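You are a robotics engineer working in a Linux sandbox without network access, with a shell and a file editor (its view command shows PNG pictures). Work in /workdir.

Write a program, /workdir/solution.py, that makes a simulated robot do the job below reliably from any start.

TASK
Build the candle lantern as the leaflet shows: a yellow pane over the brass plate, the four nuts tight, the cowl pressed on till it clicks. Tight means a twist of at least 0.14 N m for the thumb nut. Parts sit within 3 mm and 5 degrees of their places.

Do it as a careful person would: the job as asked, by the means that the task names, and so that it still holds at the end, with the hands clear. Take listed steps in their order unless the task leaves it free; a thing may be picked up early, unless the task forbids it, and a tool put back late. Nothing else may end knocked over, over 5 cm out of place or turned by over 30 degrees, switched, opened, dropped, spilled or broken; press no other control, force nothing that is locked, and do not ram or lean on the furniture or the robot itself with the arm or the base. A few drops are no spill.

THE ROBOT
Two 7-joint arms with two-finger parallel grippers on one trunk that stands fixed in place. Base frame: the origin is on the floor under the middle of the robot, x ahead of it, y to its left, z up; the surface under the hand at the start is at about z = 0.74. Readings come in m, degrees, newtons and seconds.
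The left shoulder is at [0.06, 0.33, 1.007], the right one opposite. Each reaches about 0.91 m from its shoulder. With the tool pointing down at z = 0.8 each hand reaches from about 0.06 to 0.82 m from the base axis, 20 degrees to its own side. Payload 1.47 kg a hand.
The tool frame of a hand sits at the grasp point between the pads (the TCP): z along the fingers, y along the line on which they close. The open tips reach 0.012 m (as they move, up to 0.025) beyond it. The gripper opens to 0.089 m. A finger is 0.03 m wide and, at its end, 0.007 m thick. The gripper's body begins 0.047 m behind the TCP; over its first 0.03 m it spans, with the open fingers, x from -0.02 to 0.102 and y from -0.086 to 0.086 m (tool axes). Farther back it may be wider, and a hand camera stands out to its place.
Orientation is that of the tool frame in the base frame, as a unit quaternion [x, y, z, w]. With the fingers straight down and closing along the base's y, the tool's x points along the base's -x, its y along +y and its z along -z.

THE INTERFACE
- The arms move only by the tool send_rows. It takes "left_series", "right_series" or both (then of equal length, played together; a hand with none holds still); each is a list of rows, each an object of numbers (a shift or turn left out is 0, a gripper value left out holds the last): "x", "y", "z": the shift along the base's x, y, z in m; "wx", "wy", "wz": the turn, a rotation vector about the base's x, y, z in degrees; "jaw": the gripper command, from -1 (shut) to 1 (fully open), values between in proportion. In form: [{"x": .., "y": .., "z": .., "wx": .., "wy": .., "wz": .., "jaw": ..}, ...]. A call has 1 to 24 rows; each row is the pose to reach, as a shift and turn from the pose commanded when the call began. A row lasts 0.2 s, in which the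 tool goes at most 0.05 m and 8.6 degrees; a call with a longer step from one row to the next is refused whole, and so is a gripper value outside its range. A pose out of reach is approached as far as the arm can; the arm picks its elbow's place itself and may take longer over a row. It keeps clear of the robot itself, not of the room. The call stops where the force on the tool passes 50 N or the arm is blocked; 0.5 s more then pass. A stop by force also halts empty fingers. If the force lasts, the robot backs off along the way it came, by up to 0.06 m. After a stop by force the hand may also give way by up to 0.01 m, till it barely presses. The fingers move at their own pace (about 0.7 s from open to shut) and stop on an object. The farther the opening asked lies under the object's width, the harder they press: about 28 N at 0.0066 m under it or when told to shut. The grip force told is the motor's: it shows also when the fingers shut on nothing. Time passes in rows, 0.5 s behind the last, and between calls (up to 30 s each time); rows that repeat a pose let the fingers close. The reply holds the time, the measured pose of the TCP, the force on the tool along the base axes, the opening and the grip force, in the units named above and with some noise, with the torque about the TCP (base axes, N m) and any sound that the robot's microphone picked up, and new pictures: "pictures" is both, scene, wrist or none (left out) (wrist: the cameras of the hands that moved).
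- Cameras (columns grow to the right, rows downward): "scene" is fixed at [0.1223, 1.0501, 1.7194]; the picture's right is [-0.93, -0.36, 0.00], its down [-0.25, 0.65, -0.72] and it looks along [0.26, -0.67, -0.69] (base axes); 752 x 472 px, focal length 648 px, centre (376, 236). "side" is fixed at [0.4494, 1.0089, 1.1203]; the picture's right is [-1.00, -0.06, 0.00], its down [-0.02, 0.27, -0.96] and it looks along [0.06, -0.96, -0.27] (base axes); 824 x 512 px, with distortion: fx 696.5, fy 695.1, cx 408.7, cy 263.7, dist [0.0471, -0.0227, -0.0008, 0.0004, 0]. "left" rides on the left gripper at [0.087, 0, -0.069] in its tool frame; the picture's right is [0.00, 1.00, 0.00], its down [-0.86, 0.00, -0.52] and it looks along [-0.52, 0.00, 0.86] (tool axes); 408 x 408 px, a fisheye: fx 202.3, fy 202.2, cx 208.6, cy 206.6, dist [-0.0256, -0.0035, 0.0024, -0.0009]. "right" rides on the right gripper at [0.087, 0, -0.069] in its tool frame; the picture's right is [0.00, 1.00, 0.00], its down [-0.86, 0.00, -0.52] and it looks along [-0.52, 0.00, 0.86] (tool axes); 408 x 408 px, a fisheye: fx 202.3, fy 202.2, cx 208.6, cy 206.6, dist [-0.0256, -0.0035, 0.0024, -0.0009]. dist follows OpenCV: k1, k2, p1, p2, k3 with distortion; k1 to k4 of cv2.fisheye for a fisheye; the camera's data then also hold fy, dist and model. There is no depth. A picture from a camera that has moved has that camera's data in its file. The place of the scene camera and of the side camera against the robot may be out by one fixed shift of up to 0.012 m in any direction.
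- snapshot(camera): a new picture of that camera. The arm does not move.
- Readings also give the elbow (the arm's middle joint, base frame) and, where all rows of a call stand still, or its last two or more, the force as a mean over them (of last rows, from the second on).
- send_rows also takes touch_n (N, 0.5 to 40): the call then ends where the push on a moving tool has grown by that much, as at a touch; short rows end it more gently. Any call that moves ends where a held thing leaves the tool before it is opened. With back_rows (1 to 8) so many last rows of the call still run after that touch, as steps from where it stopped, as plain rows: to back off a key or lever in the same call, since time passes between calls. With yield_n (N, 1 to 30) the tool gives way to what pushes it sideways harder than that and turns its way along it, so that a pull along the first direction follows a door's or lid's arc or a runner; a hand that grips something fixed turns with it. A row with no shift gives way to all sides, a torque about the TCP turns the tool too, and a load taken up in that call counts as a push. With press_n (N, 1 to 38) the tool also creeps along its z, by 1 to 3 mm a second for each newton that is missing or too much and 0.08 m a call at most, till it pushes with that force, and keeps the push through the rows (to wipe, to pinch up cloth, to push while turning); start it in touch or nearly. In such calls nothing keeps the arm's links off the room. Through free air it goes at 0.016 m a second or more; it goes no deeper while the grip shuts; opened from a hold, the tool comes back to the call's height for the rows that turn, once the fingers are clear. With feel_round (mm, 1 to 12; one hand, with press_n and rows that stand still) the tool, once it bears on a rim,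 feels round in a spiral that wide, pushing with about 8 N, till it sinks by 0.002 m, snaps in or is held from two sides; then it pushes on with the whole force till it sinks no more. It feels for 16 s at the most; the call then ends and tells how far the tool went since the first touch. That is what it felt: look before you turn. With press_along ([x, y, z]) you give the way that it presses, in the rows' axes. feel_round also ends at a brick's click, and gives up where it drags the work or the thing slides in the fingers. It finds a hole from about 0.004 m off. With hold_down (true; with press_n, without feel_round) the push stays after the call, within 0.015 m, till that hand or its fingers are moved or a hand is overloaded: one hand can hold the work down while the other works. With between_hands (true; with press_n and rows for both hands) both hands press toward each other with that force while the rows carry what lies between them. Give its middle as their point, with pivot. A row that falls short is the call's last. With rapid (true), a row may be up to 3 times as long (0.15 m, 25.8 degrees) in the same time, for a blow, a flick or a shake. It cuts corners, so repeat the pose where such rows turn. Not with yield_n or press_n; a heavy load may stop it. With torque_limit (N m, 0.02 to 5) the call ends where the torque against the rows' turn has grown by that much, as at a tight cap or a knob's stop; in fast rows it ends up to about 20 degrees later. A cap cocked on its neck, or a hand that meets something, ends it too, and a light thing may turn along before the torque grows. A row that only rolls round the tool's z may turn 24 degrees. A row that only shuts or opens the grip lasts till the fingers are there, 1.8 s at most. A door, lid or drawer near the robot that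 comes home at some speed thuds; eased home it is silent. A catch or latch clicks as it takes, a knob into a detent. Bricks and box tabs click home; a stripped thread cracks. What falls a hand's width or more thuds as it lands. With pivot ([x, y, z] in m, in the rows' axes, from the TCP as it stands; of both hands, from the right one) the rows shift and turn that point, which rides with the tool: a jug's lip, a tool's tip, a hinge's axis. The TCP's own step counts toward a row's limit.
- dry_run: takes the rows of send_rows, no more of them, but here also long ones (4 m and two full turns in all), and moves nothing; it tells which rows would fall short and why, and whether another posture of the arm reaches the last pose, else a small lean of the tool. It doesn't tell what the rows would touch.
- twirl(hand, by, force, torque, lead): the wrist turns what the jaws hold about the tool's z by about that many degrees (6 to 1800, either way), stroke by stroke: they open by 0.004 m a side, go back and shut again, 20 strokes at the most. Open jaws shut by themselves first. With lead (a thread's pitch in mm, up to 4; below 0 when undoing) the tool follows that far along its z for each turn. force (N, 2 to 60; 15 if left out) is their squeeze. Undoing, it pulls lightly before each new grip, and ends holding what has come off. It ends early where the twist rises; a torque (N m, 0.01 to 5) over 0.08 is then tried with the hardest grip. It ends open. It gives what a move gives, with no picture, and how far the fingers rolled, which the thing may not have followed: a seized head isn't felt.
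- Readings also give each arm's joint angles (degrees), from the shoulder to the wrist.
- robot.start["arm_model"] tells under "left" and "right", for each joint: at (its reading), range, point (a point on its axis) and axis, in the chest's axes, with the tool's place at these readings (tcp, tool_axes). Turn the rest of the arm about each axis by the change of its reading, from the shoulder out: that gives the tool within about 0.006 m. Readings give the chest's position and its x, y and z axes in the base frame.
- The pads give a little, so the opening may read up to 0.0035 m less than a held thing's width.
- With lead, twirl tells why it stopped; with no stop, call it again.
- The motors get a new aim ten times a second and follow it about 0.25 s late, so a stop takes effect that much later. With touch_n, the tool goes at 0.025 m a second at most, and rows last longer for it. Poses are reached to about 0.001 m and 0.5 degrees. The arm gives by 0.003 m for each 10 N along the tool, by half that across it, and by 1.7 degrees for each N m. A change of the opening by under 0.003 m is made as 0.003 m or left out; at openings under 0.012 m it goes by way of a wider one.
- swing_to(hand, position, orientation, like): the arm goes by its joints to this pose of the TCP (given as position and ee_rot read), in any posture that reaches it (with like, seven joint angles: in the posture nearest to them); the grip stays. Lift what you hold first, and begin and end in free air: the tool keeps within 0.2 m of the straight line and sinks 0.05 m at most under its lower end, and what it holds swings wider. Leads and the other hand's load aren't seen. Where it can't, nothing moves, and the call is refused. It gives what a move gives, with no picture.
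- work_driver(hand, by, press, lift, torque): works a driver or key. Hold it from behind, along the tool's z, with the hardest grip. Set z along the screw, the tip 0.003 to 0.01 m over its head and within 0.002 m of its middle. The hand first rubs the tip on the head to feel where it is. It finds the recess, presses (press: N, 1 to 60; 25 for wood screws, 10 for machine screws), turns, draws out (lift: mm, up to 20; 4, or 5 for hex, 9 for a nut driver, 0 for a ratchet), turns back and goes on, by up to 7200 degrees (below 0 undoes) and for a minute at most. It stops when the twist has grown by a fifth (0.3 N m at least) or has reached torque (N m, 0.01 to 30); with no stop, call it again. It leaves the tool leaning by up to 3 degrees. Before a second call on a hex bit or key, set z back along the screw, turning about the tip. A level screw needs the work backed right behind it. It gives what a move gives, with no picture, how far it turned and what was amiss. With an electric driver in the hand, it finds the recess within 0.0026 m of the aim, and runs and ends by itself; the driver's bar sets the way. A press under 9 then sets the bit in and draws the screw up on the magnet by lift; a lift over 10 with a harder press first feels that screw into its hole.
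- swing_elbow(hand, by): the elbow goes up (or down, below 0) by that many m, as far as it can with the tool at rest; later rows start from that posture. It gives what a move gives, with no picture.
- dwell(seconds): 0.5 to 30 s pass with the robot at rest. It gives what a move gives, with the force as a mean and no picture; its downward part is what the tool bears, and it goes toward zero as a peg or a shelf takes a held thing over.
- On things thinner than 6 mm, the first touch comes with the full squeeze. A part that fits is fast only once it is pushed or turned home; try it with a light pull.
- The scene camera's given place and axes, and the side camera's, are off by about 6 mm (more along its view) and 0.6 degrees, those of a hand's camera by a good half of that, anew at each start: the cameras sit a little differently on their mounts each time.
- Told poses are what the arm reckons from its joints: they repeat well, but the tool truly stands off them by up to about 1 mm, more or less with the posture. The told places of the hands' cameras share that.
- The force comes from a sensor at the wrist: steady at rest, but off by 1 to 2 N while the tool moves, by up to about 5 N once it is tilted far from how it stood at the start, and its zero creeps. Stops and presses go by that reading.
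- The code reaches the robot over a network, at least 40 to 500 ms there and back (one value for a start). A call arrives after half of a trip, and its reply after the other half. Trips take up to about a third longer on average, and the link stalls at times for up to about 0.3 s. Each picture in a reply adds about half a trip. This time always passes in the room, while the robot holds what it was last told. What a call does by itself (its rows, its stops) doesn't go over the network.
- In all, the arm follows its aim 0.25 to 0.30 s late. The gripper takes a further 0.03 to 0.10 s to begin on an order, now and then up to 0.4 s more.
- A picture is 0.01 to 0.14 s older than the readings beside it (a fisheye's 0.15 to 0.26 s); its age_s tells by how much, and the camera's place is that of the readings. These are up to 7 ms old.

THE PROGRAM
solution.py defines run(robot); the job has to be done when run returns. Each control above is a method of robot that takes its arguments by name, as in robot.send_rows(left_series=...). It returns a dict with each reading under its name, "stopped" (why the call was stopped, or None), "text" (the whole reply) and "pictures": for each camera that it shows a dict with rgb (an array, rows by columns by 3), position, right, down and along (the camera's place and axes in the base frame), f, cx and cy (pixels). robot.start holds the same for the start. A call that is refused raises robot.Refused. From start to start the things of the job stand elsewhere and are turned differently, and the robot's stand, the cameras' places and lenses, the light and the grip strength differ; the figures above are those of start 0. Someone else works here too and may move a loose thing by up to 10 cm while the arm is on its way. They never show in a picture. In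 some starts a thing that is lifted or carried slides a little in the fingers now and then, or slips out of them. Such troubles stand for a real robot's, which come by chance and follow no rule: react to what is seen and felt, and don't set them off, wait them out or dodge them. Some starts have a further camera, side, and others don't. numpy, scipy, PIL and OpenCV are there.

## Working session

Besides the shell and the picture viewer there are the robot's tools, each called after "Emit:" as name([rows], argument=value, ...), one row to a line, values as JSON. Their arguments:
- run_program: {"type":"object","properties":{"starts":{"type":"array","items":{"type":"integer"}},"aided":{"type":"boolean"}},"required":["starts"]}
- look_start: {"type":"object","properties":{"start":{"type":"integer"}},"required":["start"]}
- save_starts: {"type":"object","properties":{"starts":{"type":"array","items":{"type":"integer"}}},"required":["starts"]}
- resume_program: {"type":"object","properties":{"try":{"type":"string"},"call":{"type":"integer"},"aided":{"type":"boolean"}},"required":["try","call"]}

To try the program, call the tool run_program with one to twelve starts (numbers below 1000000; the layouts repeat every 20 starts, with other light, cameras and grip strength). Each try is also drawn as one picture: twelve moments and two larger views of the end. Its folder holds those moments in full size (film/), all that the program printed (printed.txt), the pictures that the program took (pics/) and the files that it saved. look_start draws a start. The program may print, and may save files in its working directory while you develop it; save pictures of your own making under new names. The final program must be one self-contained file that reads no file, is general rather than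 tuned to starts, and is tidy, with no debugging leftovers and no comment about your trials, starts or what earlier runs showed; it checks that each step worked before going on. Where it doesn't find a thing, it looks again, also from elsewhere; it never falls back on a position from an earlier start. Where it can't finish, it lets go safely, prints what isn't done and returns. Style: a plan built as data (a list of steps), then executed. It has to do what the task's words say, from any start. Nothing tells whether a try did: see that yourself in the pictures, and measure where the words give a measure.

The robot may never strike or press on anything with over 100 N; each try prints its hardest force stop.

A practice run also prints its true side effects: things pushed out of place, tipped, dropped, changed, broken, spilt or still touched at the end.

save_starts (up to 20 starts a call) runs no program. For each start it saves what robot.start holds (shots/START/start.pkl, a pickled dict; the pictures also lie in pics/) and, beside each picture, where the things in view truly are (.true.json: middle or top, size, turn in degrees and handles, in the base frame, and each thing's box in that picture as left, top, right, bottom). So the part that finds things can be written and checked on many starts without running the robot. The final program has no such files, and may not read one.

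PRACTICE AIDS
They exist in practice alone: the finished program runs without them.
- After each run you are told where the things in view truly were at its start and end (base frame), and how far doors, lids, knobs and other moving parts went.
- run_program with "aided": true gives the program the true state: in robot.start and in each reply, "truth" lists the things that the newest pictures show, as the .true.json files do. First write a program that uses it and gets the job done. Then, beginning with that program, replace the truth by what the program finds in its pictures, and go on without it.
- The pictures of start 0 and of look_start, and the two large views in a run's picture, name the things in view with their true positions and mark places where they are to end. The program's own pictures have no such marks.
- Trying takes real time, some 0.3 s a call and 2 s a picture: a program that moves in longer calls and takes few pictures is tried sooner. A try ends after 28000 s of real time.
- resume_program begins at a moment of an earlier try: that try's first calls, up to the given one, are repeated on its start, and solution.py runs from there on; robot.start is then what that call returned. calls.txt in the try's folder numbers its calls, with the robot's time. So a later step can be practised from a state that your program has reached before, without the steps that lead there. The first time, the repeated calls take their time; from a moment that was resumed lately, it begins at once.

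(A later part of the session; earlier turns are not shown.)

```bash
cd /workdir && sed -n 1,290p src/h_builder.py
```

```text
# ---------------------------------------------------------------------------
# Handling the parts
# ---------------------------------------------------------------------------

ROUND_HOPS = [(0, 0, 0)] + [(x, y, 0) for x, y in polygon(1.1, sides=6)[[3, 2, 4, 1, 5, 0]]]
PANE_HOPS = [(0, 0, 0), (0, 0.7, 0), (0, -0.7, 0), (0, 0, 1), (0, 0, -1), (2, 0, 0), (-2, 0, 0)]
MEETING = np.array([0.43, -0.1, 0.98])      # where one hand gives a part to the other
STROKE = 150.0          # how far the wrist rolls to either side of its middle
PITCH = 0.8 * MM
TWIST = 0.145           # N m: a nut that holds this much at rest is tight
HOLD = 7.0              # N: the push that keeps the lantern from turning with a nut


@dataclass
class Seat:
    """Where a part belongs, in the base's frame."""
    kind: Kind
    place: np.ndarray
    entry: float            # the height of its foot where it first meets the lantern
    host: Kind = BASE       # the sort of part that takes it
    proud: float = 0.0      # how far above its place it comes to rest if it is only set on
    push: float = 0.0       # the force that clicks it home from there

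    def places(self):
        return [self.place @ pose(yaw=yaw) for yaw in np.arange(0, 360, self.kind.period or 30)]


@dataclass
class Way:
    """How a part gets from where it is to a place."""
    cost: float
    hand: Hand = None
    grip: Grip = None
    index: int = 0


class Builder(Bench):
    def __init__(self, robot):
        super().__init__(robot)
        self.barred = []    # a hand and a pose, for each grip that has failed

    # Choosing

    def reach_cost(self, hand, part, grip):
        tool = part.value @ grip.place
        if lean_of(tool) > 46 or any(other is hand and np.allclose(tool[:3, :3], barred[:3, :3], atol=0.15)
                                     and math.dist(tool[:3, 3], barred[:3, 3]) < 8 * MM for other, barred in self.barred):
            return math.inf
        return grip.doubt + self.cost(hand, tool, grip.width + grip.room, max(0.025, grip.place[2, 3]), part)

    def ways(self, part, places, leans=(0,)):
        """The best way to take the part to one of places."""
        best = Way(math.inf)
        for hand in self.hands:
            placing = {}
            for grip in (grip for lean in leans for grip in part.kind.grips(lean)):
                cost = self.reach_cost(hand, part, grip)
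                for index, tool in enumerate(place @ grip.place for place in places if cost < best.cost):
                    key = (np.round(tool, 4) + 0.0).tobytes()
                    if key not in placing:
                        placing[key] = self.cost(hand, tool, grip.width + 10 * MM, grip.place[2, 3], part)
                    if cost + placing[key] < best.cost:
                        best = Way(cost + placing[key], hand, grip, index)
        return best

    def any_way(self, part):
        """The best way to take hold of a part however it lies; its frame is flipped to suit."""
        kind, value, ways = part.kind, part.value, []
        for part.value in (value @ flip for flip in kind.flips):
            for hand, grip in itertools.product(self.hands, [*kind.grips(), *kind.odd_grips]):
                ways.append((Way(self.reach_cost(hand, part, grip) + 3 * (grip in kind.odd_grips), hand, grip), part.value))
        way, part.value = min(ways, key=lambda pair: pair[0].cost)
        return way

    def free_spots(self, part, radius, near):
        """Places on the table for the part, those with the most room and nearest to near first."""
        spots = [spot for spot in np.mgrid[0.28:0.69:0.015, -0.3:0.46:0.015].reshape(2, -1).T
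                 if cv2.pointPolygonTest(self.field, tuple(spot), True) > radius]
        things = np.vstack([apply(other.value, other.cloud[other.cloud[:, 2] < 0.1][::3])[:, :2] for other in self.standing(part)])
        room = np.array([np.linalg.norm(things - spot, axis=1).min() for spot in spots]) - radius
        rating = np.minimum(room, 0.06) - 0.05 * np.linalg.norm(spots - near[:2], axis=1)
        return [pose(*spots[i], TABLE_HEIGHT) for i in np.argsort(-rating) if room[i] > 0.012]

    def occupant(self, seat):
        return next((part for part in self.lantern() if part.kind is seat.kind and apart(part.seat, seat.place) < 5 * MM), None)

    # Picking up and putting down

    def sight(self, views, part, spread):
        """Fit the part to pictures taken on the way to it."""
        if part.seat is not None:
            if not self.sight_lantern(views):
                raise Lost("the lantern is not where it was", spot=part.middle)
            return
        before = part.middle
        part.rest(spread, spread / MM, 0.5 * MM)
        self.refine(views, [part], reaches=(7.0, 4.0, 2.5, 1.5, 1.0))
        share = cover(views[-1:], part, self.scene(part))
        dbg("sight", part, round(share, 2), (part.middle - before) * 1000)
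        if not (part.support > 0.4 and share > 0.1 and part.support + share > 0.9):
            raise Lost(f"the {part.kind.name} is not where it was", part, before)

    def look_beside(self, hand, tool, distance, jaw=None):
        """A picture from over this pose of the tool, but to one side, so that the fingers do not hide what is there."""
        tools = [at_height(unleaned(tool), self.travel_height()) @ pose(0, side * distance) for side in (1, -1)]
        self.travel(hand, min(tools, key=lambda tool: (not hand.reaches(tool), self.clearance(tool, OPEN) < 0.01, hand.stretch(tool))), jaw)
        return hand.look()

    def reach_for(self, hand, part, grip):
        """Bring the open fingers round the part, looking twice on the way."""
        flat = part.kind in PANES and grip.width < 5 * MM       # the camera will see it edge on
        depth = tip_reach(grip.width) - apply(inverse(grip.place), part.shape.corners())[:, 2].min()

        def short_of_it(distance):
            return drawn_back(part.value @ grip.place, distance)

        views = [self.look_beside(hand, short_of_it(0.0), 0.1 if flat else 0.04, jaw_for(grip.width + grip.room))]
        self.sight(views, part, 4 * MM)
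        self.travel(hand, short_of_it(depth + 0.02))
        hand.lower([(short_of_it(depth + 0.02)[2, 3], 0.01)], TOUCH)
        views.append(hand.look())
        self.sight(views, part, MM if flat else 2 * MM)
        if part.kind is POST and not part.astray:
            before = part.value
            self.find_grooves(part.views + views, part)
            if not np.allclose(part.value, before):
                raise Trouble("the post's grooves face another way")
        hand.move(short_of_it(depth + 0.012), 0.01)
        if hand.advance(short_of_it(0.0), 0.01) > 2.5 * MM:
            hand.move(short_of_it(depth + 0.012), 0.01)
            raise Lost(f"the fingers met something on the way to the {part.kind.name}", part)

    def grasp(self, hand, part, grip):
        hand.shut()
        dbg("shut", hand.gap, hand.force)
        if abs(hand.gap + 0.5 * MM - grip.width) > min(3 * MM, 0.5 * grip.width):
            hand.open(grip.width + grip.room)
            raise Lost(f"the {part.kind.name} is not between the fingers", part, hand.tool[:3, 3])

    def take(self, hand, part, grip, place):
        """Shut the fingers on the part, which is at place; the pads centre it and square it up."""
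        self.grasp(hand, part, grip)
        off = offset_from(hand.tool, place @ grip.place) * [1, 0, 1, 0, 1, 0]
        part.grasp = part.value = nudged(np.eye(4), off) @ inverse(grip.place)
        part.held, hand.held, hand.span = True, part, grip.width

    def pick(self, way, part):
        hand, tool, astray = way.hand, part.value @ way.grip.place, part.astray
        try:
            self.reach_for(hand, part, way.grip)
            self.take(hand, part, way.grip, part.value)
        except Trouble as trouble:
            if astray or isinstance(trouble, OutOfReach):
                self.barred.append((hand, tool))
            raise
        dbg("LIFT", part.kind.name, hand.reply["t"], hand.tool[:3, 3])
        hand.move(drawn_back(hand.aim, 0.02), 0.007)
        self.rise(hand)

    def release(self, hand):
        part = hand.held
        part.value, part.held, hand.held = hand.tool @ part.value, False, None
        hand.open(hand.span + 10 * MM)

    def put_down(self, hand, goal):
        """Set the held part on the table, where it stands if the tool is at goal and it has not slid."""
        part = hand.held
        self.travel(hand, goal)
        hand.lower([(goal[2, 3] + 0.025, 0.01), (goal[2, 3] - 8 * MM, 1.5 * MM)], TOUCH)
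        dbg("put down, short", (hand.tool[2, 3] - goal[2, 3]) * 1000)
        if not hand.stopped or hand.tool[2, 3] - goal[2, 3] > 0.04:
            raise Trouble(f"the {part.kind.name} does not come down on the table")
        self.release(hand)
        part.value = goal @ part.grasp
        self.rise(hand)
        self.seek(part.middle)

    def set_aside(self, hand):
        """Stand the held part on a free spot; if it is not held from its top, lay it there."""
        part = hand.held
        tool = inverse(part.grasp) if tilt_of(part.grasp) > 135 else FLIP
        points = apply(tool @ part.grasp, part.cloud)
        for spot in self.free_spots(part, 0.85 * np.hypot(*points[:, :2].T).max(), hand.tool[:3, 3]):
            goals = [spot @ pose(z=-points[:, 2].min(), yaw=yaw) @ tool for yaw in range(0, 360, 30)]
            costs = [self.cost(hand, goal, hand.span + 0.02, goal[2, 3] - TABLE_HEIGHT) for goal in goals]
            if min(costs) < 4:
                return self.put_down(hand, goals[np.argmin(costs)])
        raise Trouble(f"there is no room for the {part.kind.name}")

    def relay(self, part, suits, turns):
        """Set the part down elsewhere on the table, at a spot that suits what is to follow."""
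        for spot in self.free_spots(part, 0.85 * np.hypot(*part.cloud[:, :2].T).max(), part.middle):
            places = [spot @ pose(yaw=yaw_of(part.value) + yaw) for yaw in turns]
            if suits(places[0]):
                way = self.ways(part, places)
                if way.cost > 4:
                    way = self.ways(part, places, (0, 12, -12, 24, -24))
                if way.hand:
                    dbg("RELAY", part.kind.name, way.hand.name, way.cost, lean_of(way.grip.place), spot[:2, 3])
                    self.pick(way, part)
                    return self.put_down(way.hand, places[way.index] @ inverse(part.grasp))
        raise Trouble(f"the {part.kind.name} cannot be brought within reach")

    # Putting a fallen part back on its feet

    def hand_over(self, giver):
        """Give a part that is held by its side or its foot to the other hand, which takes it from its top."""
        part, kind, taker = giver.held, giver.held.kind, self.other(giver)
        lean = 90 if tilt_of(part.value) < 45 else 45

        def leaned(hand, yaw):
            return turn([-hand.side * lean, 0, 0]) @ downward(0, 0, 0, hand.side * yaw)

        tool, part.value = next((leaned(giver, yaw), part.value @ flip) for yaw in (90, 180, -90) for flip in kind.flips
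                                if (leaned(giver, yaw) @ part.value @ flip)[:3, 2] @ leaned(taker, 0)[:3, 2] < -0.9
                                and inverse(part.value @ flip)[2, 3] < kind.centre[2] + 3 * MM)
        self.travel(giver, shifted(tool, *(MEETING - apply(tool @ part.value, UP * kind.waist))))
        place, camera = giver.tool @ part.value, leaned(taker, 90 if lean == 90 else -90)[:3, 0] + [0.05, 0, 0]
        grip = max(kind.grips(above=kind.waist + 1.2 * MM), key=lambda grip: (place @ grip.place)[:3, 0] @ camera)
        goal, empty = place @ grip.place, taker
        self.cross(taker, drawn_back(goal, 0.12), jaw_for(grip.width + 8 * MM))
        try:
            taker.move(drawn_back(goal, kind.height - kind.waist + 0.01), 0.02)
            taker.advance(drawn_back(goal, 6 * MM), 5 * MM)
            short = taker.advance(goal, MM)
            dbg("NOTE over", kind.name, short * 1000, taker.force, bool(taker.stopped))
            if taker.stopped:
                taker.send([drawn_back(taker.aim, MM)] * 2)
            self.take(taker, part, grip, place)
            giver.held, empty = None, giver
            giver.open(giver.span + 10 * MM)
        finally:
            empty.move(drawn_back(empty.aim, 0.12), 0.02)
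            self.park(empty)
        return taker

    def tidy(self):
        """Stand each part that has fallen over, or onto something, on the table again; the highest first."""
        for _ in range(6):
            part = max((part for part in self.loose(*KIT) if part.astray), key=lambda part: part.middle[2], default=None)
            if not part:
                return
            way = self.any_way(part)
            dbg("NOTE tidy", part, way.cost, way.hand.name, round(tilt_of(way.grip.place)), round(lean_of(part.value @ way.grip.place)))
            if way.cost == math.inf:
                raise Trouble(f"the {part.kind.name} cannot be taken up")
            self.pick(way, part)
            self.set_aside(self.hand_over(way.hand) if way.grip in part.kind.odd_grips else way.hand)
        raise Trouble("a part does not stay on its feet")

    # Fitting a part to the lantern

    def sight_held(self, view, part):
        """Find the part between the fingers, where it may have slid down."""
        others, down = self.scene(), -view.tool[2, :3]
        slides = np.arange(-12, (part.kind.height - part.kind.tips) / MM, 1.5) * MM
        places = [shifted(part.grasp, *(slide * down)) for slide in slides]
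        pixels = pixels_over(view, np.vstack([apply(view.tool @ place, part.shape.corners()) for place in places]), (24, 140))
        edges, tones = [], []
        for part.value in places:
            edges.append(likeness(view, part, others))
            tones.append(tones_on(view, part, others, pixels))
        scores = np.array(edges) + 20 * np.array([(tone - 0.5).sum() for tone in tones]) / (len(tones[np.abs(slides).argmin()]) + 20)
        beside = np.pad(scores, 2, "edge")      # the ends of a part make a sharp peak, its sides do not
        best = int(np.argmax(scores - 0.8 * np.maximum(beside[:-4], beside[4:]) - 0.5 * (np.abs(slides) > 2 * MM) - 20 * np.abs(slides)))
        slid = abs(slides[best]) > 2 * MM
        part.value = places[best] if slid else part.grasp
        part.expect((0.6 * MM, 0.4 * MM, 2 * MM if slid else 0.6 * MM), (0.12, 0.6 if slid else 0.25, 0.35), inverse(part.value))
        fit([(view, [part])], (), others, (2.5, 1.5, 1.0))
        view.load = [(part.shape, part.place(view))]
        dbg("held", "SLID" if slid else "", round(slides[best] * 1000), (part.value - part.grasp)[:3, 3] * 1000, part)

    def entrance(self, seat, place):
        """Where the place is, going by the tops of the one or two parts that take the new one."""
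        hosts = sorted((part for part in self.lantern() if part.kind is seat.host), key=lambda part: apart(part.seat, place))[:2]
        back = inverse(self.base.value)
        tops = [apply(back @ host.value, (0, 0, host.kind.height)) for host in hosts]
        feet = [host.seat[:3, 3] for host in hosts]
        if len(hosts) == 1:
            twist = yaw_of(back @ hosts[0].value @ inverse(hosts[0].seat))
        else:
            twist = math.degrees(np.cross(unit(feet[1] - feet[0]), unit(tops[1] - tops[0]))[2])
        return self.base.value @ pose(*np.mean(tops, 0)[:2], 0, twist) @ pose(*-np.mean(feet, 0)[:2]) @ place

    def aim(self, hand, seat, place):
        """Bring the held part close over its place; returns the tool's pose with it seated."""
        part, views = hand.held, []
        hover = seat.entry + 6 * MM - place[2, 3]
```

```bash
cd /workdir && sed -n 290,540p src/h_builder.py
```

```text
        hover = seat.entry + 6 * MM - place[2, 3]
        for _ in range(5):
            views = views[-1:] + [hand.look()]
            self.sight_held(views[-1], part)
            if not self.sight_lantern(views):
                self.seek_lantern()
                self.travel(hand, self.base.value @ place @ inverse(part.value))
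                views = []
                continue
            goal = self.entrance(seat, place) @ inverse(views[-1].slack.value @ part.value)
            shift, rotation = difference(goal, hand.tool)
            dbg("error", shift * 1000, rotation)
            if -shift[2] < hover + 0.02 and np.linalg.norm(shift[:2]) < 3 * MM:
                return goal
            hand.move(at_height(goal, max(hand.aim[2, 3], goal[2, 3] + hover)))
            hand.lower([(goal[2, 3] + hover, 0.01)], TOUCH)
        raise Trouble(f"the {part.kind.name} cannot be lined up")

    def insert(self, hand, seat, place):
        """Lower the held part into its place. Where it meets an edge, it is set down beside that, or feels its way."""
        part = hand.held
        self.travel(hand, self.base.value @ place @ inverse(part.value))
        corners, rim = part.shape.corners(), seat.entry - place[2, 3] - seat.proud
        edge = -math.inf        # the greatest height at which the hand has been stopped

        def sunk():
            """Whether the part is in, allowing for a slide in the fingers that the camera has not shown."""
            short = hand.tool[2, 3] - seated - seat.proud
            dbg("lowered, short", short * 1000, hand.force, hand.torque, bool(hand.stopped))
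            return short < np.clip(0.45 * rim, 1.6 * MM, 0.03) or edge - hand.tool[2, 3] > max(rim - 1.5 * MM, 2 * MM)

        for attempt in range(2 if part.kind in PANES else 4):
            goal = self.aim(hand, seat, place)
            foot = apply(part.value, corners[corners[:, 2] < corners[:, 2].min() + 0.1 * MM])
            seated, slid = goal[2, 3], max(0.0, (part.value - part.grasp)[2, 3])
            entry = seated + seat.entry - place[2, 3]
            legs = [(entry + 1.5 * MM, 2 * MM), (entry - 4.5 * MM, 0.7 * MM), (seated + 5 * MM, 0.01), (seated - slid - 4 * MM, 1.5 * MM)]
            feels = part.kind in (POST, HOOD) or attempt > 1
            for x, y, yaw in (PANE_HOPS if part.kind in PANES else ROUND_HOPS)[:2 if feels else None]:
                hand.settle(at_height(goal @ pose(x * MM, y * MM, 0, yaw), max(entry, edge) + 5 * MM), foot)
                hand.lower(legs, 3.0)
                edge = max(edge, hand.tool[2, 3])
                if feels and not sunk():
                    hand.feel(3 * MM)
                    hand.lower(legs[2:], 3.0)
                if sunk() and (part.kind is not POST or self.find_pocket(hand, seated)):
                    return
                hand.move(at_height(hand.aim, max(entry, edge) + 5 * MM), 0.007)
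        raise Trouble(f"the {part.kind.name} does not go in")

    def find_pocket(self, hand, seated):
        """Work a post that is down its rod into the square pocket; seated is the hand's height to be expected then."""
        if abs(hand.tool[2, 3] - seated) < 0.7 * MM or hand.feel(1.5 * MM) > 2 * MM:
            return True
        above, plate = shifted(hand.aim, z=5 * MM), None
        for twist in (12.0, 0.0, 2.0, -2.0):        # turned askew, it tells the height of the plate
            hand.move(at_height(hand.aim, above[2, 3]), 0.007)
            hand.move(above @ pose(yaw=twist))
            hand.lower([(above[2, 3] - 12 * MM, MM)], 3.0)
            dbg("lowered, pocket", (hand.tool[2, 3] - seated) * 1000)
            if plate is None:
                plate = hand.tool[2, 3]
            elif plate - hand.tool[2, 3] > 2 * MM or hand.feel(1.5 * MM) > 2 * MM:
                return True
        return False

    def press(self, hand, part, force):
        """Push down on the part, listening for its click."""
        hand.heard = ""
        hand.lower([(hand.tool[2, 3] - 16 * MM, MM)], force)
        part.fast = "snap" in hand.heard
        dbg("pressed", part.fast, hand.tool[:3, 3] * 1000, hand.force, say(hand.reply))
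        for _ in range(6):
            if hand.force[2] > 4.0:
                hand.send([shifted(hand.aim, z=hand.force[2] * 0.3 * MM)] * 2)

    def confirm(self, hand, part):
        """Look whether the part sits in its place; if that is not plain at once, from all sides."""
        views = [self.look_beside(hand, hand.aim, 0.04)]
        if not self.sight_lantern(views):
            self.seek_lantern()
        share = cover(views, part, self.scene(part))
        dbg("confirm", part, round(share, 2), offset_from(self.base.value @ part.seat, part.value) * S6)
        if part.support > 0.55 and part.support + share > 0.8:
            return
        views = self.look_around(part.middle)
        self.sight_lantern(views)
        part.expect(3 * MM, 4)
        self.refine(views, [part])
        off = offset_from(self.base.value @ part.seat, part.value)
        dbg("NOTE confirm", part, off * S6)
        if part.support < 0.4 or np.linalg.norm(off[:3]) > 2.8 * MM or np.degrees(np.linalg.norm(off[3:])) > 4:
            raise Lost(f"the {part.kind.name} is not in its place", part)

    def choose(self, seat):
        """A part for the seat and a way to it; the part is first set down nearer if no hand reaches both."""
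        for _ in range(3):
            parts, places = self.loose(seat.kind), [self.base.value @ place for place in seat.places()]
            if not parts:
                raise Lost(f"no {seat.kind.name} is to be found")
            way, part = min(((self.ways(part, places), part) for part in parts), key=lambda pair: pair[0].cost)
            if way.hand:
                return way, part
            part = min(parts, key=lambda part: apart(part.value, self.base.value))
            self.relay(part, lambda place: self.ways(Part(seat.kind, place), places).cost < 6, range(0, 360, 45))
        raise Trouble(f"no hand can bring the {seat.kind.name} to its place")

    def install(self, seat):
        if self.occupant(seat):
            return
        way, part = self.choose(seat)
        place = seat.places()[way.index]
        dbg("STEP", seat.kind.name, "-", "-", way.hand.name, way.cost)
        self.pick(way, part)
        self.insert(way.hand, seat, place)
        if seat.push:
            self.press(way.hand, part, seat.push)
        self.release(way.hand)
        part.seat = shifted(place, z=0.0 if part.fast else seat.proud)
        part.value = self.base.value @ part.seat
        self.confirm(way.hand, part)

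    def go_to(self, part):
        """The way to grip a part on the lantern."""
        way = self.ways(part, [part.value])
        if not way.hand:
            raise Trouble(f"no hand reaches the {part.kind.name}")
        return way

    def tighten(self, seat):
        """Turn the nut down, stroke by stroke, until the twist says that it is tight."""
        nut = self.occupant(seat)
        way = self.go_to(nut)
        hand, idle = way.hand, []
        self.reach_for(hand, nut, way.grip)
        centre, before, turned = shifted(hand.aim, z=-nut.seat[2, 3]), self.base.value, 0.0

        def regrip():
            """Go back by eighths of a turn, which brings the pads onto flats again."""
            hand.open(NUT.width + 10 * MM)
            hand.twist(-45 * ((STROKE - hand.wrist) // 45), 23)
            idle.append(hand.torque[2])
            hand.move(downward(*centre[:2, 3], centre[2, 3] + max(nut.seat[2, 3], seat.place[2, 3] + 2 * MM), yaw_of(hand.tool)))
            idle.append(hand.torque[2])
            self.grasp(hand, nut, way.grip)

        for _ in range(16):
            regrip()
            start = hand.wrist
            if not nut.fast:
                hand.twist(start + STROKE, 12.6, press_n=HOLD, torque_limit=0.1)
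            turned += start - hand.wrist
            nut.seat = at_height(nut.seat, max(seat.place[2, 3], nut.seat[2, 3] - PITCH * (start - hand.wrist) / 360))
            if hand.stopped or nut.fast:
                regrip()
                nut.fast = self.draw_up(hand, np.mean(idle[-6:]))
                if nut.fast:
                    break
        hand.open(NUT.width + 10 * MM)
        if not nut.fast:
            raise Trouble("the nut does not get tight")
        nut.seat = at_height(nut.seat, seat.place[2, 3])
        self.confirm(hand, nut)
        dbg("NOTE nut", nut.fast, round(turned), offset_from(before, self.base.value)[[0, 1, 5]] * S6[[0, 1, 5]])

    def draw_up(self, hand, idle):
        """Turn on in small steps until a little after the twist, read at rest, is that of a tight nut."""
        twists, gaps = [], []
        for _ in range(30):
            hand.send([hand.aim @ pose(yaw=angle) for angle in (1, 2, 3, 3)], press_n=HOLD)
            twists.append(hand.torque[2] - idle)
            gaps.append(hand.gap)
            if len(twists) > 4 and np.mean(twists[-5:-2]) > TWIST:
                dbg("drawn", " ".join(f"{t * 100:.0f}/{g * 1000 - 20:.1f}" for t, g in zip(twists, gaps)))
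                return True
        dbg("drawn NOT", " ".join(f"{t * 100:.0f}/{g * 1000 - 20:.1f}" for t, g in zip(twists, gaps)))
        return False

    def click(self, seat):
        """If the cowl has not clicked in the fingers, push it home with the fingertips on its dome."""
        cowl = self.occupant(seat)
        if cowl.fast:
            return
        way = self.go_to(cowl)
        hand = way.hand
        self.travel(hand, cowl.value @ way.grip.place, jaw=-1.0)
        self.sight([hand.look()], cowl, 2 * MM)
        goal = at_height(cowl.value @ way.grip.place, cowl.top + tip_reach(0.0))
        self.travel(hand, goal)
        hand.lower([(goal[2, 3] + 8 * MM, 0.01), (goal[2, 3] - 0.012, MM)], TOUCH)
        self.press(hand, cowl, 35)
        if not cowl.fast:
            raise Trouble("the cowl does not click")
        cowl.seat = seat.place
        self.confirm(hand, cowl)

    def bring_base(self):
        """See that the hand that serves the racks reaches all over the base."""
        rack = np.mean([part.middle for part in self.loose(POST, *PANES)], 0)
        hand = min(self.hands, key=lambda hand: math.dist(hand.shoulder, rack))

        def suits(place, limit=EASY_REACH):
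            return all(hand.stretch(downward(*apply(place, (x, y, 0))[:2], self.travel_height(0.08), 0)) < limit for x, y in CORNERS)

        for _ in range(3):
            if BASE in self.missing():
                raise Lost("the base is not to be found")
            base = next(part for part in self.parts if part.kind is BASE)
            if suits(base.value, FULL_REACH - 5 * MM) and not base.astray:
                self.base, base.seat = base, np.eye(4)
                return self.find_plate(base.views)
            self.relay(base, suits, (0,))
        raise Trouble("the base does not stay within reach")

    # Getting over a trouble

    def recover(self, trouble):
        """Free the hands, and find out afresh what has changed."""
        lost = isinstance(trouble, Lost)
        if lost and trouble.part in self.parts and not any(hand.held is trouble.part for hand in self.hands):
            self.parts.remove(trouble.part)
        for hand in self.hands:
            self.rise(hand)
            if hand.held:
                self.set_aside(hand)
        if lost:
            self.seek(trouble.spot)

    def carry_out(self, step):
        """Do the step, and after a trouble put things in order and try again."""
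        trouble = None
        for _ in range(8):
            try:
                if trouble:
                    self.recover(trouble)
                self.tidy()
                return step.action(self, *step.arguments)
            except Trouble as new:
                dbg("TROUBLE", type(new).__name__, new)
                print("trouble:", new)
                trouble = new
        raise trouble
```

```bash
cd /workdir && cat src/e_finder.py src/e_hunt.py
```

```text
# ---------------------------------------------------------------------------
# Finding parts anywhere on the table
# ---------------------------------------------------------------------------

CELL = 2.5 * MM
SEARCH_AREA, LEAFLET_AREA = ((0.14, -0.58), (0.92, 0.68)), ((0.45, -0.5), (1.0, 0.65))
LEVEL = (0.1, 0.1)
LIKELY, SURE = 0.2, 0.55     # agreement of a fitted part with the pictures


class Part(Body):
    def __init__(self, kind, value):
        self.kind, self.rating = kind, 0.0
        super().__init__(kind.shape, value, MM, 1.0)
        self.views = []         # the pictures in which it was last found
        self.grasp = None       # its pose in the tool frame as it was picked up
        self.seat = None        # its pose in the base's frame, once it is on the lantern
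        self.fast = False       # screwed tight or clicked home
        self.cloud = kind.shape.edge_points(np.zeros(3), 4 * MM)[0]

    def expect(self, shift, angle, axes=np.eye(4)):
        super().expect(shift, angle, axes)
        self.weight[5, 5] += 0.0 if self.kind.period else 1e8      # the turn of a round part does not show

    def rest(self, shift, yaw, sink=0.2 * MM):
        """Expect it where it is thought to rest, within these spreads."""
        self.expect((shift, shift, sink), (*LEVEL, yaw), inverse(self.value))

    @property
    def top(self):
        return apply(self.value, self.shape.corners())[:, 2].max()

    @property
    def middle(self):
        return apply(self.value, self.kind.centre)

    @property
    def astray(self):
        """Whether it is anything but upright on the table or in its rack."""
        height = self.value[2, 3] - TABLE_HEIGHT
        return tilt_of(self.value) > 2.5 or min(abs(height), abs(height - self.kind.stand)) > 2.5 * MM

    def overlaps(self, parts):
        gaps = (a.shape.distance(apply(inverse(a.value) @ b.value, b.cloud))
                for other in parts if other.kind not in RACKS for a, b in ((self, other), (other, self)))
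        return any(gap.min() < -2 * MM or np.mean(gap < 6 * MM) > 0.35 for gap in gaps)


def scene_of(parts):
    return [(part.shape, part.value) for part in parts]


def evidence(views, material, area, level):
    """A grid over the area, and how sure the views are that at this level a cell lies in a thing of this material."""
    (x0, y0), (x1, y1) = area
    cells = np.moveaxis(np.mgrid[x0:x1:CELL, y0:y1:CELL], 0, -1)
    points, total, weights = np.dstack([cells, np.full(cells.shape[:2], level)]), 0.0, 1e-3
    for view in views:
        pixels = view.project(points)
        weight = view.colours(pixels, view.clear, cv2.INTER_LINEAR) * (0.3 / np.linalg.norm(points - view.eye, axis=-1)) ** 2
        total += weight * view.colours(pixels, view.tone(material) - 2.0 * (material != TABLE) * view.tone(TABLE), cv2.INTER_LINEAR)
        weights += weight
    return cells, np.clip(total / (weights + 0.05), 0.0, 1.0).astype(np.float32)


def find_table(views):
    """The part of the search area that is table: it ends at the table's near edge and at its right edge."""
    cells, layer = evidence(views, TABLE, SEARCH_AREA, TABLE_HEIGHT)
    x, y = cells[:, 0, 0], cells[0, :, 1]
    near = x[np.argmax(layer[:, np.abs(y + 0.05) < 0.35].mean(1) > 0.4)]
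    return (near, y[np.argmax(layer[(near < x) & (x < 0.75)].mean(0) > 0.4)]), SEARCH_AREA[1]


def find_leaflet(views):
    """The leaflet, by the near edge of the largest white patch; as a list that is empty if there is none."""
    cells, layer = evidence(views, PAPER, LEAFLET_AREA, TABLE_HEIGHT + LEAFLET.level)
    white = layer > 0.25
    labels = ndimage.label(ndimage.binary_dilation(white, iterations=3))[0] * white
    patch = cells[labels == 1 + np.bincount(labels.ravel(), minlength=2)[1:].argmax()]
    if len(patch) * CELL ** 2 < 0.005:
        return []
    edges = []
    for yaw in range(-40, 41):
        back, along = (patch @ pose(yaw=yaw)[:2, :2]).T
        along = along[back < back.min() + 0.03]
        edges.append((np.sum(back < back.min() + 0.01), pose(yaw=yaw) @ pose(back.min(), (along.min() + along.max()) / 2, TABLE_HEIGHT)))
    return [Part(LEAFLET, max(edges, key=lambda edge: edge[0])[1])]


def stencil(shape, place, level):
    """Weights that favour the shape's section at a level, and count against its surroundings."""
    radius = math.ceil(np.hypot(*apply(place, shape.corners())[:, :2].T).max() / CELL) + 5
    cells = np.mgrid[-radius:radius + 1, -radius:radius + 1].reshape(2, -1).T * CELL
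    inner = shape.distance(apply(inverse(place), np.c_[cells, np.full(len(cells), level)])).reshape(2 * radius + 1, -1) < MM
    rim = ndimage.binary_dilation(inner, iterations=4) & ~ndimage.binary_dilation(inner)
    return (inner / inner.sum() - rim / rim.sum()).astype(np.float32)


def candidates(views, kind, height, area):
    """Scores and poses, the best first, for a part of this kind that stands at this height."""
    cells, layer = evidence(views, kind.colour, area, height + kind.level)
    period = 90 if kind is POST else kind.period or 1
    yaws = np.arange(-period / 2, period / 2, min(6.0, 0.3 / np.abs(kind.shape.corners()[:, :2]).max()))
    best, best_yaw = np.zeros_like(layer), np.zeros_like(layer)
    for yaw in yaws:
        score = cv2.filter2D(layer, -1, stencil(kind.shape, pose(yaw=yaw), kind.level), borderType=cv2.BORDER_CONSTANT)
        best, best_yaw = np.maximum(best, score), np.where(score > best, yaw, best_yaw)
    found = []
    while best.max() > 0.12 and len(found) < 40:
        cell = np.unravel_index(best.argmax(), best.shape)
        found.append((float(best[cell]), pose(*cells[cell], height, best_yaw[cell])))
        best[np.linalg.norm(cells - cells[cell], axis=-1) < 16 * MM] = 0
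    return found


def pixels_over(view, points, counts=(30, 30)):
    """A grid of pixels, so many columns and rows, over the picture of points."""
    lines = [np.linspace(values.min(), values.max(), count) for values, count in zip(view.project(points).T, counts)]
    return np.stack(np.meshgrid(*lines), -1).reshape(-1, 2)


def tones_on(view, part, others, pixels):
    """How well those of pixels that should show the part's colour do so."""
    rays = view.rays(pixels)
    depth, material, _ = cast([(part.shape, part.place(view))], view.eye, rays)
    seen = view.inside(pixels) & (material == part.kind.colour) & (depth < cast([view.gripper(), *others], view.eye, rays)[0])
    return view.colours(pixels[None], view.tone(part.kind.colour), cv2.INTER_LINEAR)[0, seen]


def cover(views, part, others):
    """The share of the pixels where the part should be that have its colour."""
    tones = [tones_on(view, part, others, pixels_over(view, apply(part.place(view), part.shape.corners()))) for view in views]
    return float(np.concatenate([np.zeros(1), *tones]).mean())


def best_views(views, part, count=4):
    """The nearest of the views that show the part's place."""
    showing = [view for view in views if view.colours(view.project(part.middle)[None, None], view.clear)[0, 0] > 0.5]
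    return sorted(showing, key=lambda view: math.dist(view.eye, part.middle))[:count]


def polish(views, part, others, spread=5 * MM):
    """Fit a roughly placed part to the pictures; returns how well it agrees with them, from 0 to 1."""
    part.views, views, start, results = views, best_views(views, part), part.value, []
    starts = [start]
    if part.kind is POST and not part.astray:       # it may stand in its rack or beside it
        starts = [at_height(start @ pose(yaw=yaw), TABLE_HEIGHT + z) for yaw in (0, 30, -30) for z in (POST.stand, 0.0)]
    for part.value in starts:
        part.rest(spread, 15)
        fit([(view, [part]) for view in views], (), others, (6.0, 4.0, 2.5, 1.5))
        results.append((part.support, part.value))
    part.support, part.value = max(results, key=lambda result: result[0])
    return part.support * cover(views, part, others)


def recognise(views, kind, known, count):
    """Up to count upright parts of this kind that the views show, apart from the known ones."""
    others, found, doubtful = scene_of(known), [], []
    for score, place in candidates(views, kind, TABLE_HEIGHT + kind.stand, SEARCH_AREA):
        part = Part(kind, place)
        if len(found) < count and len(doubtful) < 8 and not part.overlaps(known + found):
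            part.rating = polish(views, part, others) * min(1.0, score / 0.5)
            (found if part.rating > SURE and not part.overlaps(known + found) else doubtful).append(part)
    for part in sorted(doubtful, key=lambda part: -part.rating):
        if len(found) < count and part.rating > LIKELY and not part.overlaps(known + found):
            found.append(part)
    dbg("recognise", kind.name, *[f"{p.rating:.2f}{'' if p in found else 'x'}" for p in dict.fromkeys(found + doubtful)])
    return found


def marks(views, part, others, patch, normal):
    """How far the middle of a patch stands out from its two flanks, on the sides towards +x, +y, -x and -y.

    The patch has rows of three points on the +x side. Also returns how well each side was seen.
    """
    contrasts, weights = np.zeros((2, 4, len(views)))
    for side, (index, view) in itertools.product(range(4), enumerate(views)):
        face = part.value @ pose(yaw=SIDES[side])
        points = apply(face, patch)
        pixels, rays = view.project(points), (points - view.eye).reshape(-1, 3)
        distance = np.linalg.norm(rays, axis=1)
        seen = cast([view.gripper(), *others], view.eye, unit(rays))[0] > distance
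        seen = (seen.reshape(-1, 3) & view.inside(pixels)).all(1)
        facing = -unit(rays[1]) @ face[:3, :3] @ normal
        if facing > 0.15 and seen.any():
            light = np.log(view.colours(pixels)[seen].sum(2).clip(1))
            contrasts[side, index] = np.median(np.median(np.c_[light[:, 1:2] - light[:, ::2], np.zeros(len(light))], 1))
            weights[side, index] = seen.mean() * facing ** 2 * (0.3 / distance.mean()) ** 4
    return contrasts, weights


def groove_scores(views, post, others):
    """For each quarter turn of the post, how strongly the pictures show its grooves there."""
    flanks = (-5.5 * MM, 0, 5.5 * MM)
    patches = [([[(9.5 * MM, y, z * MM) for y in flanks] for z in range(20, 86, 8)], (1, 0, 0)),
               ([[(7.5 * MM, y, POST_LENGTH) for y in flanks]], UP)]
    contrasts, weights = np.concatenate([marks(views, post, others, *patch) for patch in patches], 2)
    sides = ((np.minimum(np.abs(contrasts), 0.25) - 0.06) * weights).sum(1)
    return sides + np.roll(sides, -1)


def plate_scores(views, base, others):
    """For each side of the base, how strongly the pictures show the brass plate there (below 0: not there)."""
    patch = [[(HALF + MM, (y + flank) * MM, z * MM) for flank in (-32, 0, 32)] for y in (-10, 0, 10) for z in (6, 9)]
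    contrasts, weights = marks(views, base, [*others, (base.shape, base.value)], patch, (1, 0, 0))
    return ((np.clip(contrasts, 0, 0.4) - 0.15) * weights).sum(1)


# ---------------------------------------------------------------------------
# Finding a part that has fallen, whichever way it lies
# ---------------------------------------------------------------------------

ALIKE = [(WOOD, HOLE, COPPER), (BRASS, YELLOW, THREAD), (GREY, TIN), (BLACK, HOLE), (WAX,), (TEAL,)]


class Clues:
    """How much each pixel of a view speaks for a missing part, given the things that are known."""

    def __init__(self, view, colour, scene, table):
        size = view.rgb.shape[1::-1]
        pixels = np.mgrid[0.5:size[0]:2, 0.5:size[1]:2].T
        rays = view.rays(pixels)
        depth, material, _ = (layer.reshape(rays.shape[:2]) for layer in cast(scene, view.eye, rays.reshape(-1, 3)))
        spots = view.eye[:2] + rays[..., :2] * (TABLE_HEIGHT - view.eye[2]) / np.minimum(rays[..., 2:], -1e-3)
        beyond = ~np.all((spots > table[0]) & (spots < table[1]), -1) & np.isinf(depth)
        alike = [PAPER, *(other for group in ALIKE if colour in group for other in group)]
        explained = cv2.resize(ndimage.binary_dilation(np.isin(material, alike) | beyond).astype(np.float32), size)
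        tone = view.tone(colour)
        self.view, self.gain = view, view.clear * (tone * (1.0 - 0.9 * explained) - (1.0 - tone) * (0.4 + 0.6 * view.tone(TABLE)))
        self.depth = cv2.resize(np.minimum(depth, 9.0).astype(np.float32), size, interpolation=cv2.INTER_NEAREST)

    def at(self, points):
        """The gain at points (rows by columns by 3), which is 0 where they are hidden."""
        pixels = self.view.project(points)
        free = np.linalg.norm(points - self.view.eye, axis=-1) < self.view.colours(pixels, self.depth, cv2.INTER_NEAREST) + 2 * MM
        return self.view.colours(pixels, self.gain, cv2.INTER_LINEAR) * free


def outline_scores(clues, kind, rotations, centres):
    """For each pose of the part, the gain that its picture takes in."""
    points, normals = kind.shape.surface
    points, normals = (points - kind.centre) @ rotations.transpose(0, 2, 1) + centres[:, None], normals @ rotations.transpose(0, 2, 1)
    total = 0.0
    for clue in clues:
        rays = clue.view.eye - points
        total += (clue.at(points) * np.maximum((normals * rays).sum(-1), 0.0) / np.linalg.norm(rays, axis=-1) ** 3).mean(1)
    return total


def rough_poses(clues, kind, area):
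    """Poses that suit the clues, the best first: a random search that keeps one for each direction of the part's axis."""
    (x0, y0), (x1, y1) = area
    cells = np.moveaxis(np.mgrid[x0:x1:2 * CELL, y0:y1:2 * CELL, TABLE_HEIGHT + CELL:TABLE_HEIGHT + 0.15:2 * CELL], 0, -1)
    cells = cells.reshape(len(cells), -1, 3)
    odds = np.maximum(sum(clue.at(cells) for clue in clues).ravel(), 0.0) ** 6 + 1e-12
    random, points = np.random.default_rng(0), kind.shape.surface[0] - kind.centre
    rotations = Rotation.random(2000, random).as_matrix()
    centres = random.choice(cells.reshape(-1, 3), 2000, p=odds / odds.sum()) - (rotations @ random.choice(points, 2000)[..., None])[..., 0]
    corners, radius = kind.shape.corners() - kind.centre, np.linalg.norm(points, axis=1).max()
    for size in np.geomspace(0.4, 0.03, 24):
        centres[:, 2] = np.maximum(centres[:, 2], TABLE_HEIGHT - (rotations[:, 2] @ corners.T).min(1))
        scores = outline_scores(clues, kind, rotations, centres)
        order = np.argsort(-scores)
        best = order[np.sort(np.unique(np.round(1.4 * rotations[order, :, 2]) @ [1, 3, 9], return_index=True)[1])]
        found = [(scores[i], compose(rotations[i], centres[i]) @ pose(*-kind.centre)) for i in best]
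        parents = np.r_[best, np.repeat(best, 8), np.repeat(best[:8], 24)]
        steps = random.normal(0, size, (len(parents), 6)) * (random.random((len(parents), 6)) < 0.5)
        steps[:len(best)] = 0
        rotations = Rotation.from_rotvec(steps[:, 3:]).as_matrix() @ rotations[parents]
        centres = centres[parents] + 0.5 * radius * steps[:, :3]
    return found


def laid(kind, place, scene):
    """The nearest pose in which the part lies square on what is under it."""
    centre, up = apply(place, kind.centre), place[2, :3]
    across = unit(up * [1, 1, 0]) if not kind.period else np.eye(3)[np.abs(up[:2]).argmax()] * np.sign(up)
    axis = UP * np.sign(up[2]) if abs(up[2]) > 0.7 else across
    place = place @ compose(Rotation.align_vectors([up], [axis])[0].as_matrix(), 0.0)
    place = shifted(place, *(centre - apply(place, kind.centre)))
    floor = max(TABLE_HEIGHT, centre[2] - cast(scene, centre, -UP[None])[0][0])
    return shifted(place, z=floor - apply(place, kind.shape.corners())[:, 2].min())


def hunt(views, kind, known, area, table):
    """The part of this kind that best explains what the known things do not, with a rating from 0 to 1."""
    scene = scene_of(known)
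    clues = [Clues(view, kind.colour, scene, table) for view in views]
    poses = rough_poses(clues, kind, area)
    best, centre, yaw = max(poses[0][0], 1.0), apply(poses[0][1], kind.centre), yaw_of(poses[0][1])
    leaning = [place for score, place in poses[:8] if score > 0.6 * best]
    square = [laid(kind, place, scene) for place in [*leaning, downward(*centre, yaw) @ pose(*-kind.centre)]]
    found = []
    for starts, odds in ((leaning, 0.9), (square, 0.96), ([pose(*centre[:2], TABLE_HEIGHT + kind.stand, yaw)], 1.0)):
        for part in (Part(kind, place) for place in starts):
            part.expect(3 * MM, 8) if starts is leaning else part.rest(3 * MM, 10)
            part.views = best_views(views, part, 6)
            fit([(view, [part]) for view in part.views], (), scene, (4.0, 2.5, 1.5, 1.0))
            share = outline_scores(clues, kind, part.value[None, :3, :3], part.middle[None])[0] / best
            part.rating = odds * part.support * np.clip(share, 0.0, 1.0) ** 0.4
            found.append(part)
    part = max(found, key=lambda part: part.rating)
    part.value = min((part.value @ flip for flip in kind.flips), key=tilt_of)
    if not kind.period and 10 < tilt_of(part.value) < 170:      # its x axis is to point up
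        part.value = part.value @ pose(yaw=math.degrees(math.atan2(part.value[2, 1], part.value[2, 0])))
    dbg("NOTE hunt", part, "tilt", round(tilt_of(part.value)), round(part.rating, 2), round(best, 1), cover(part.views, part, scene))
    return part
```

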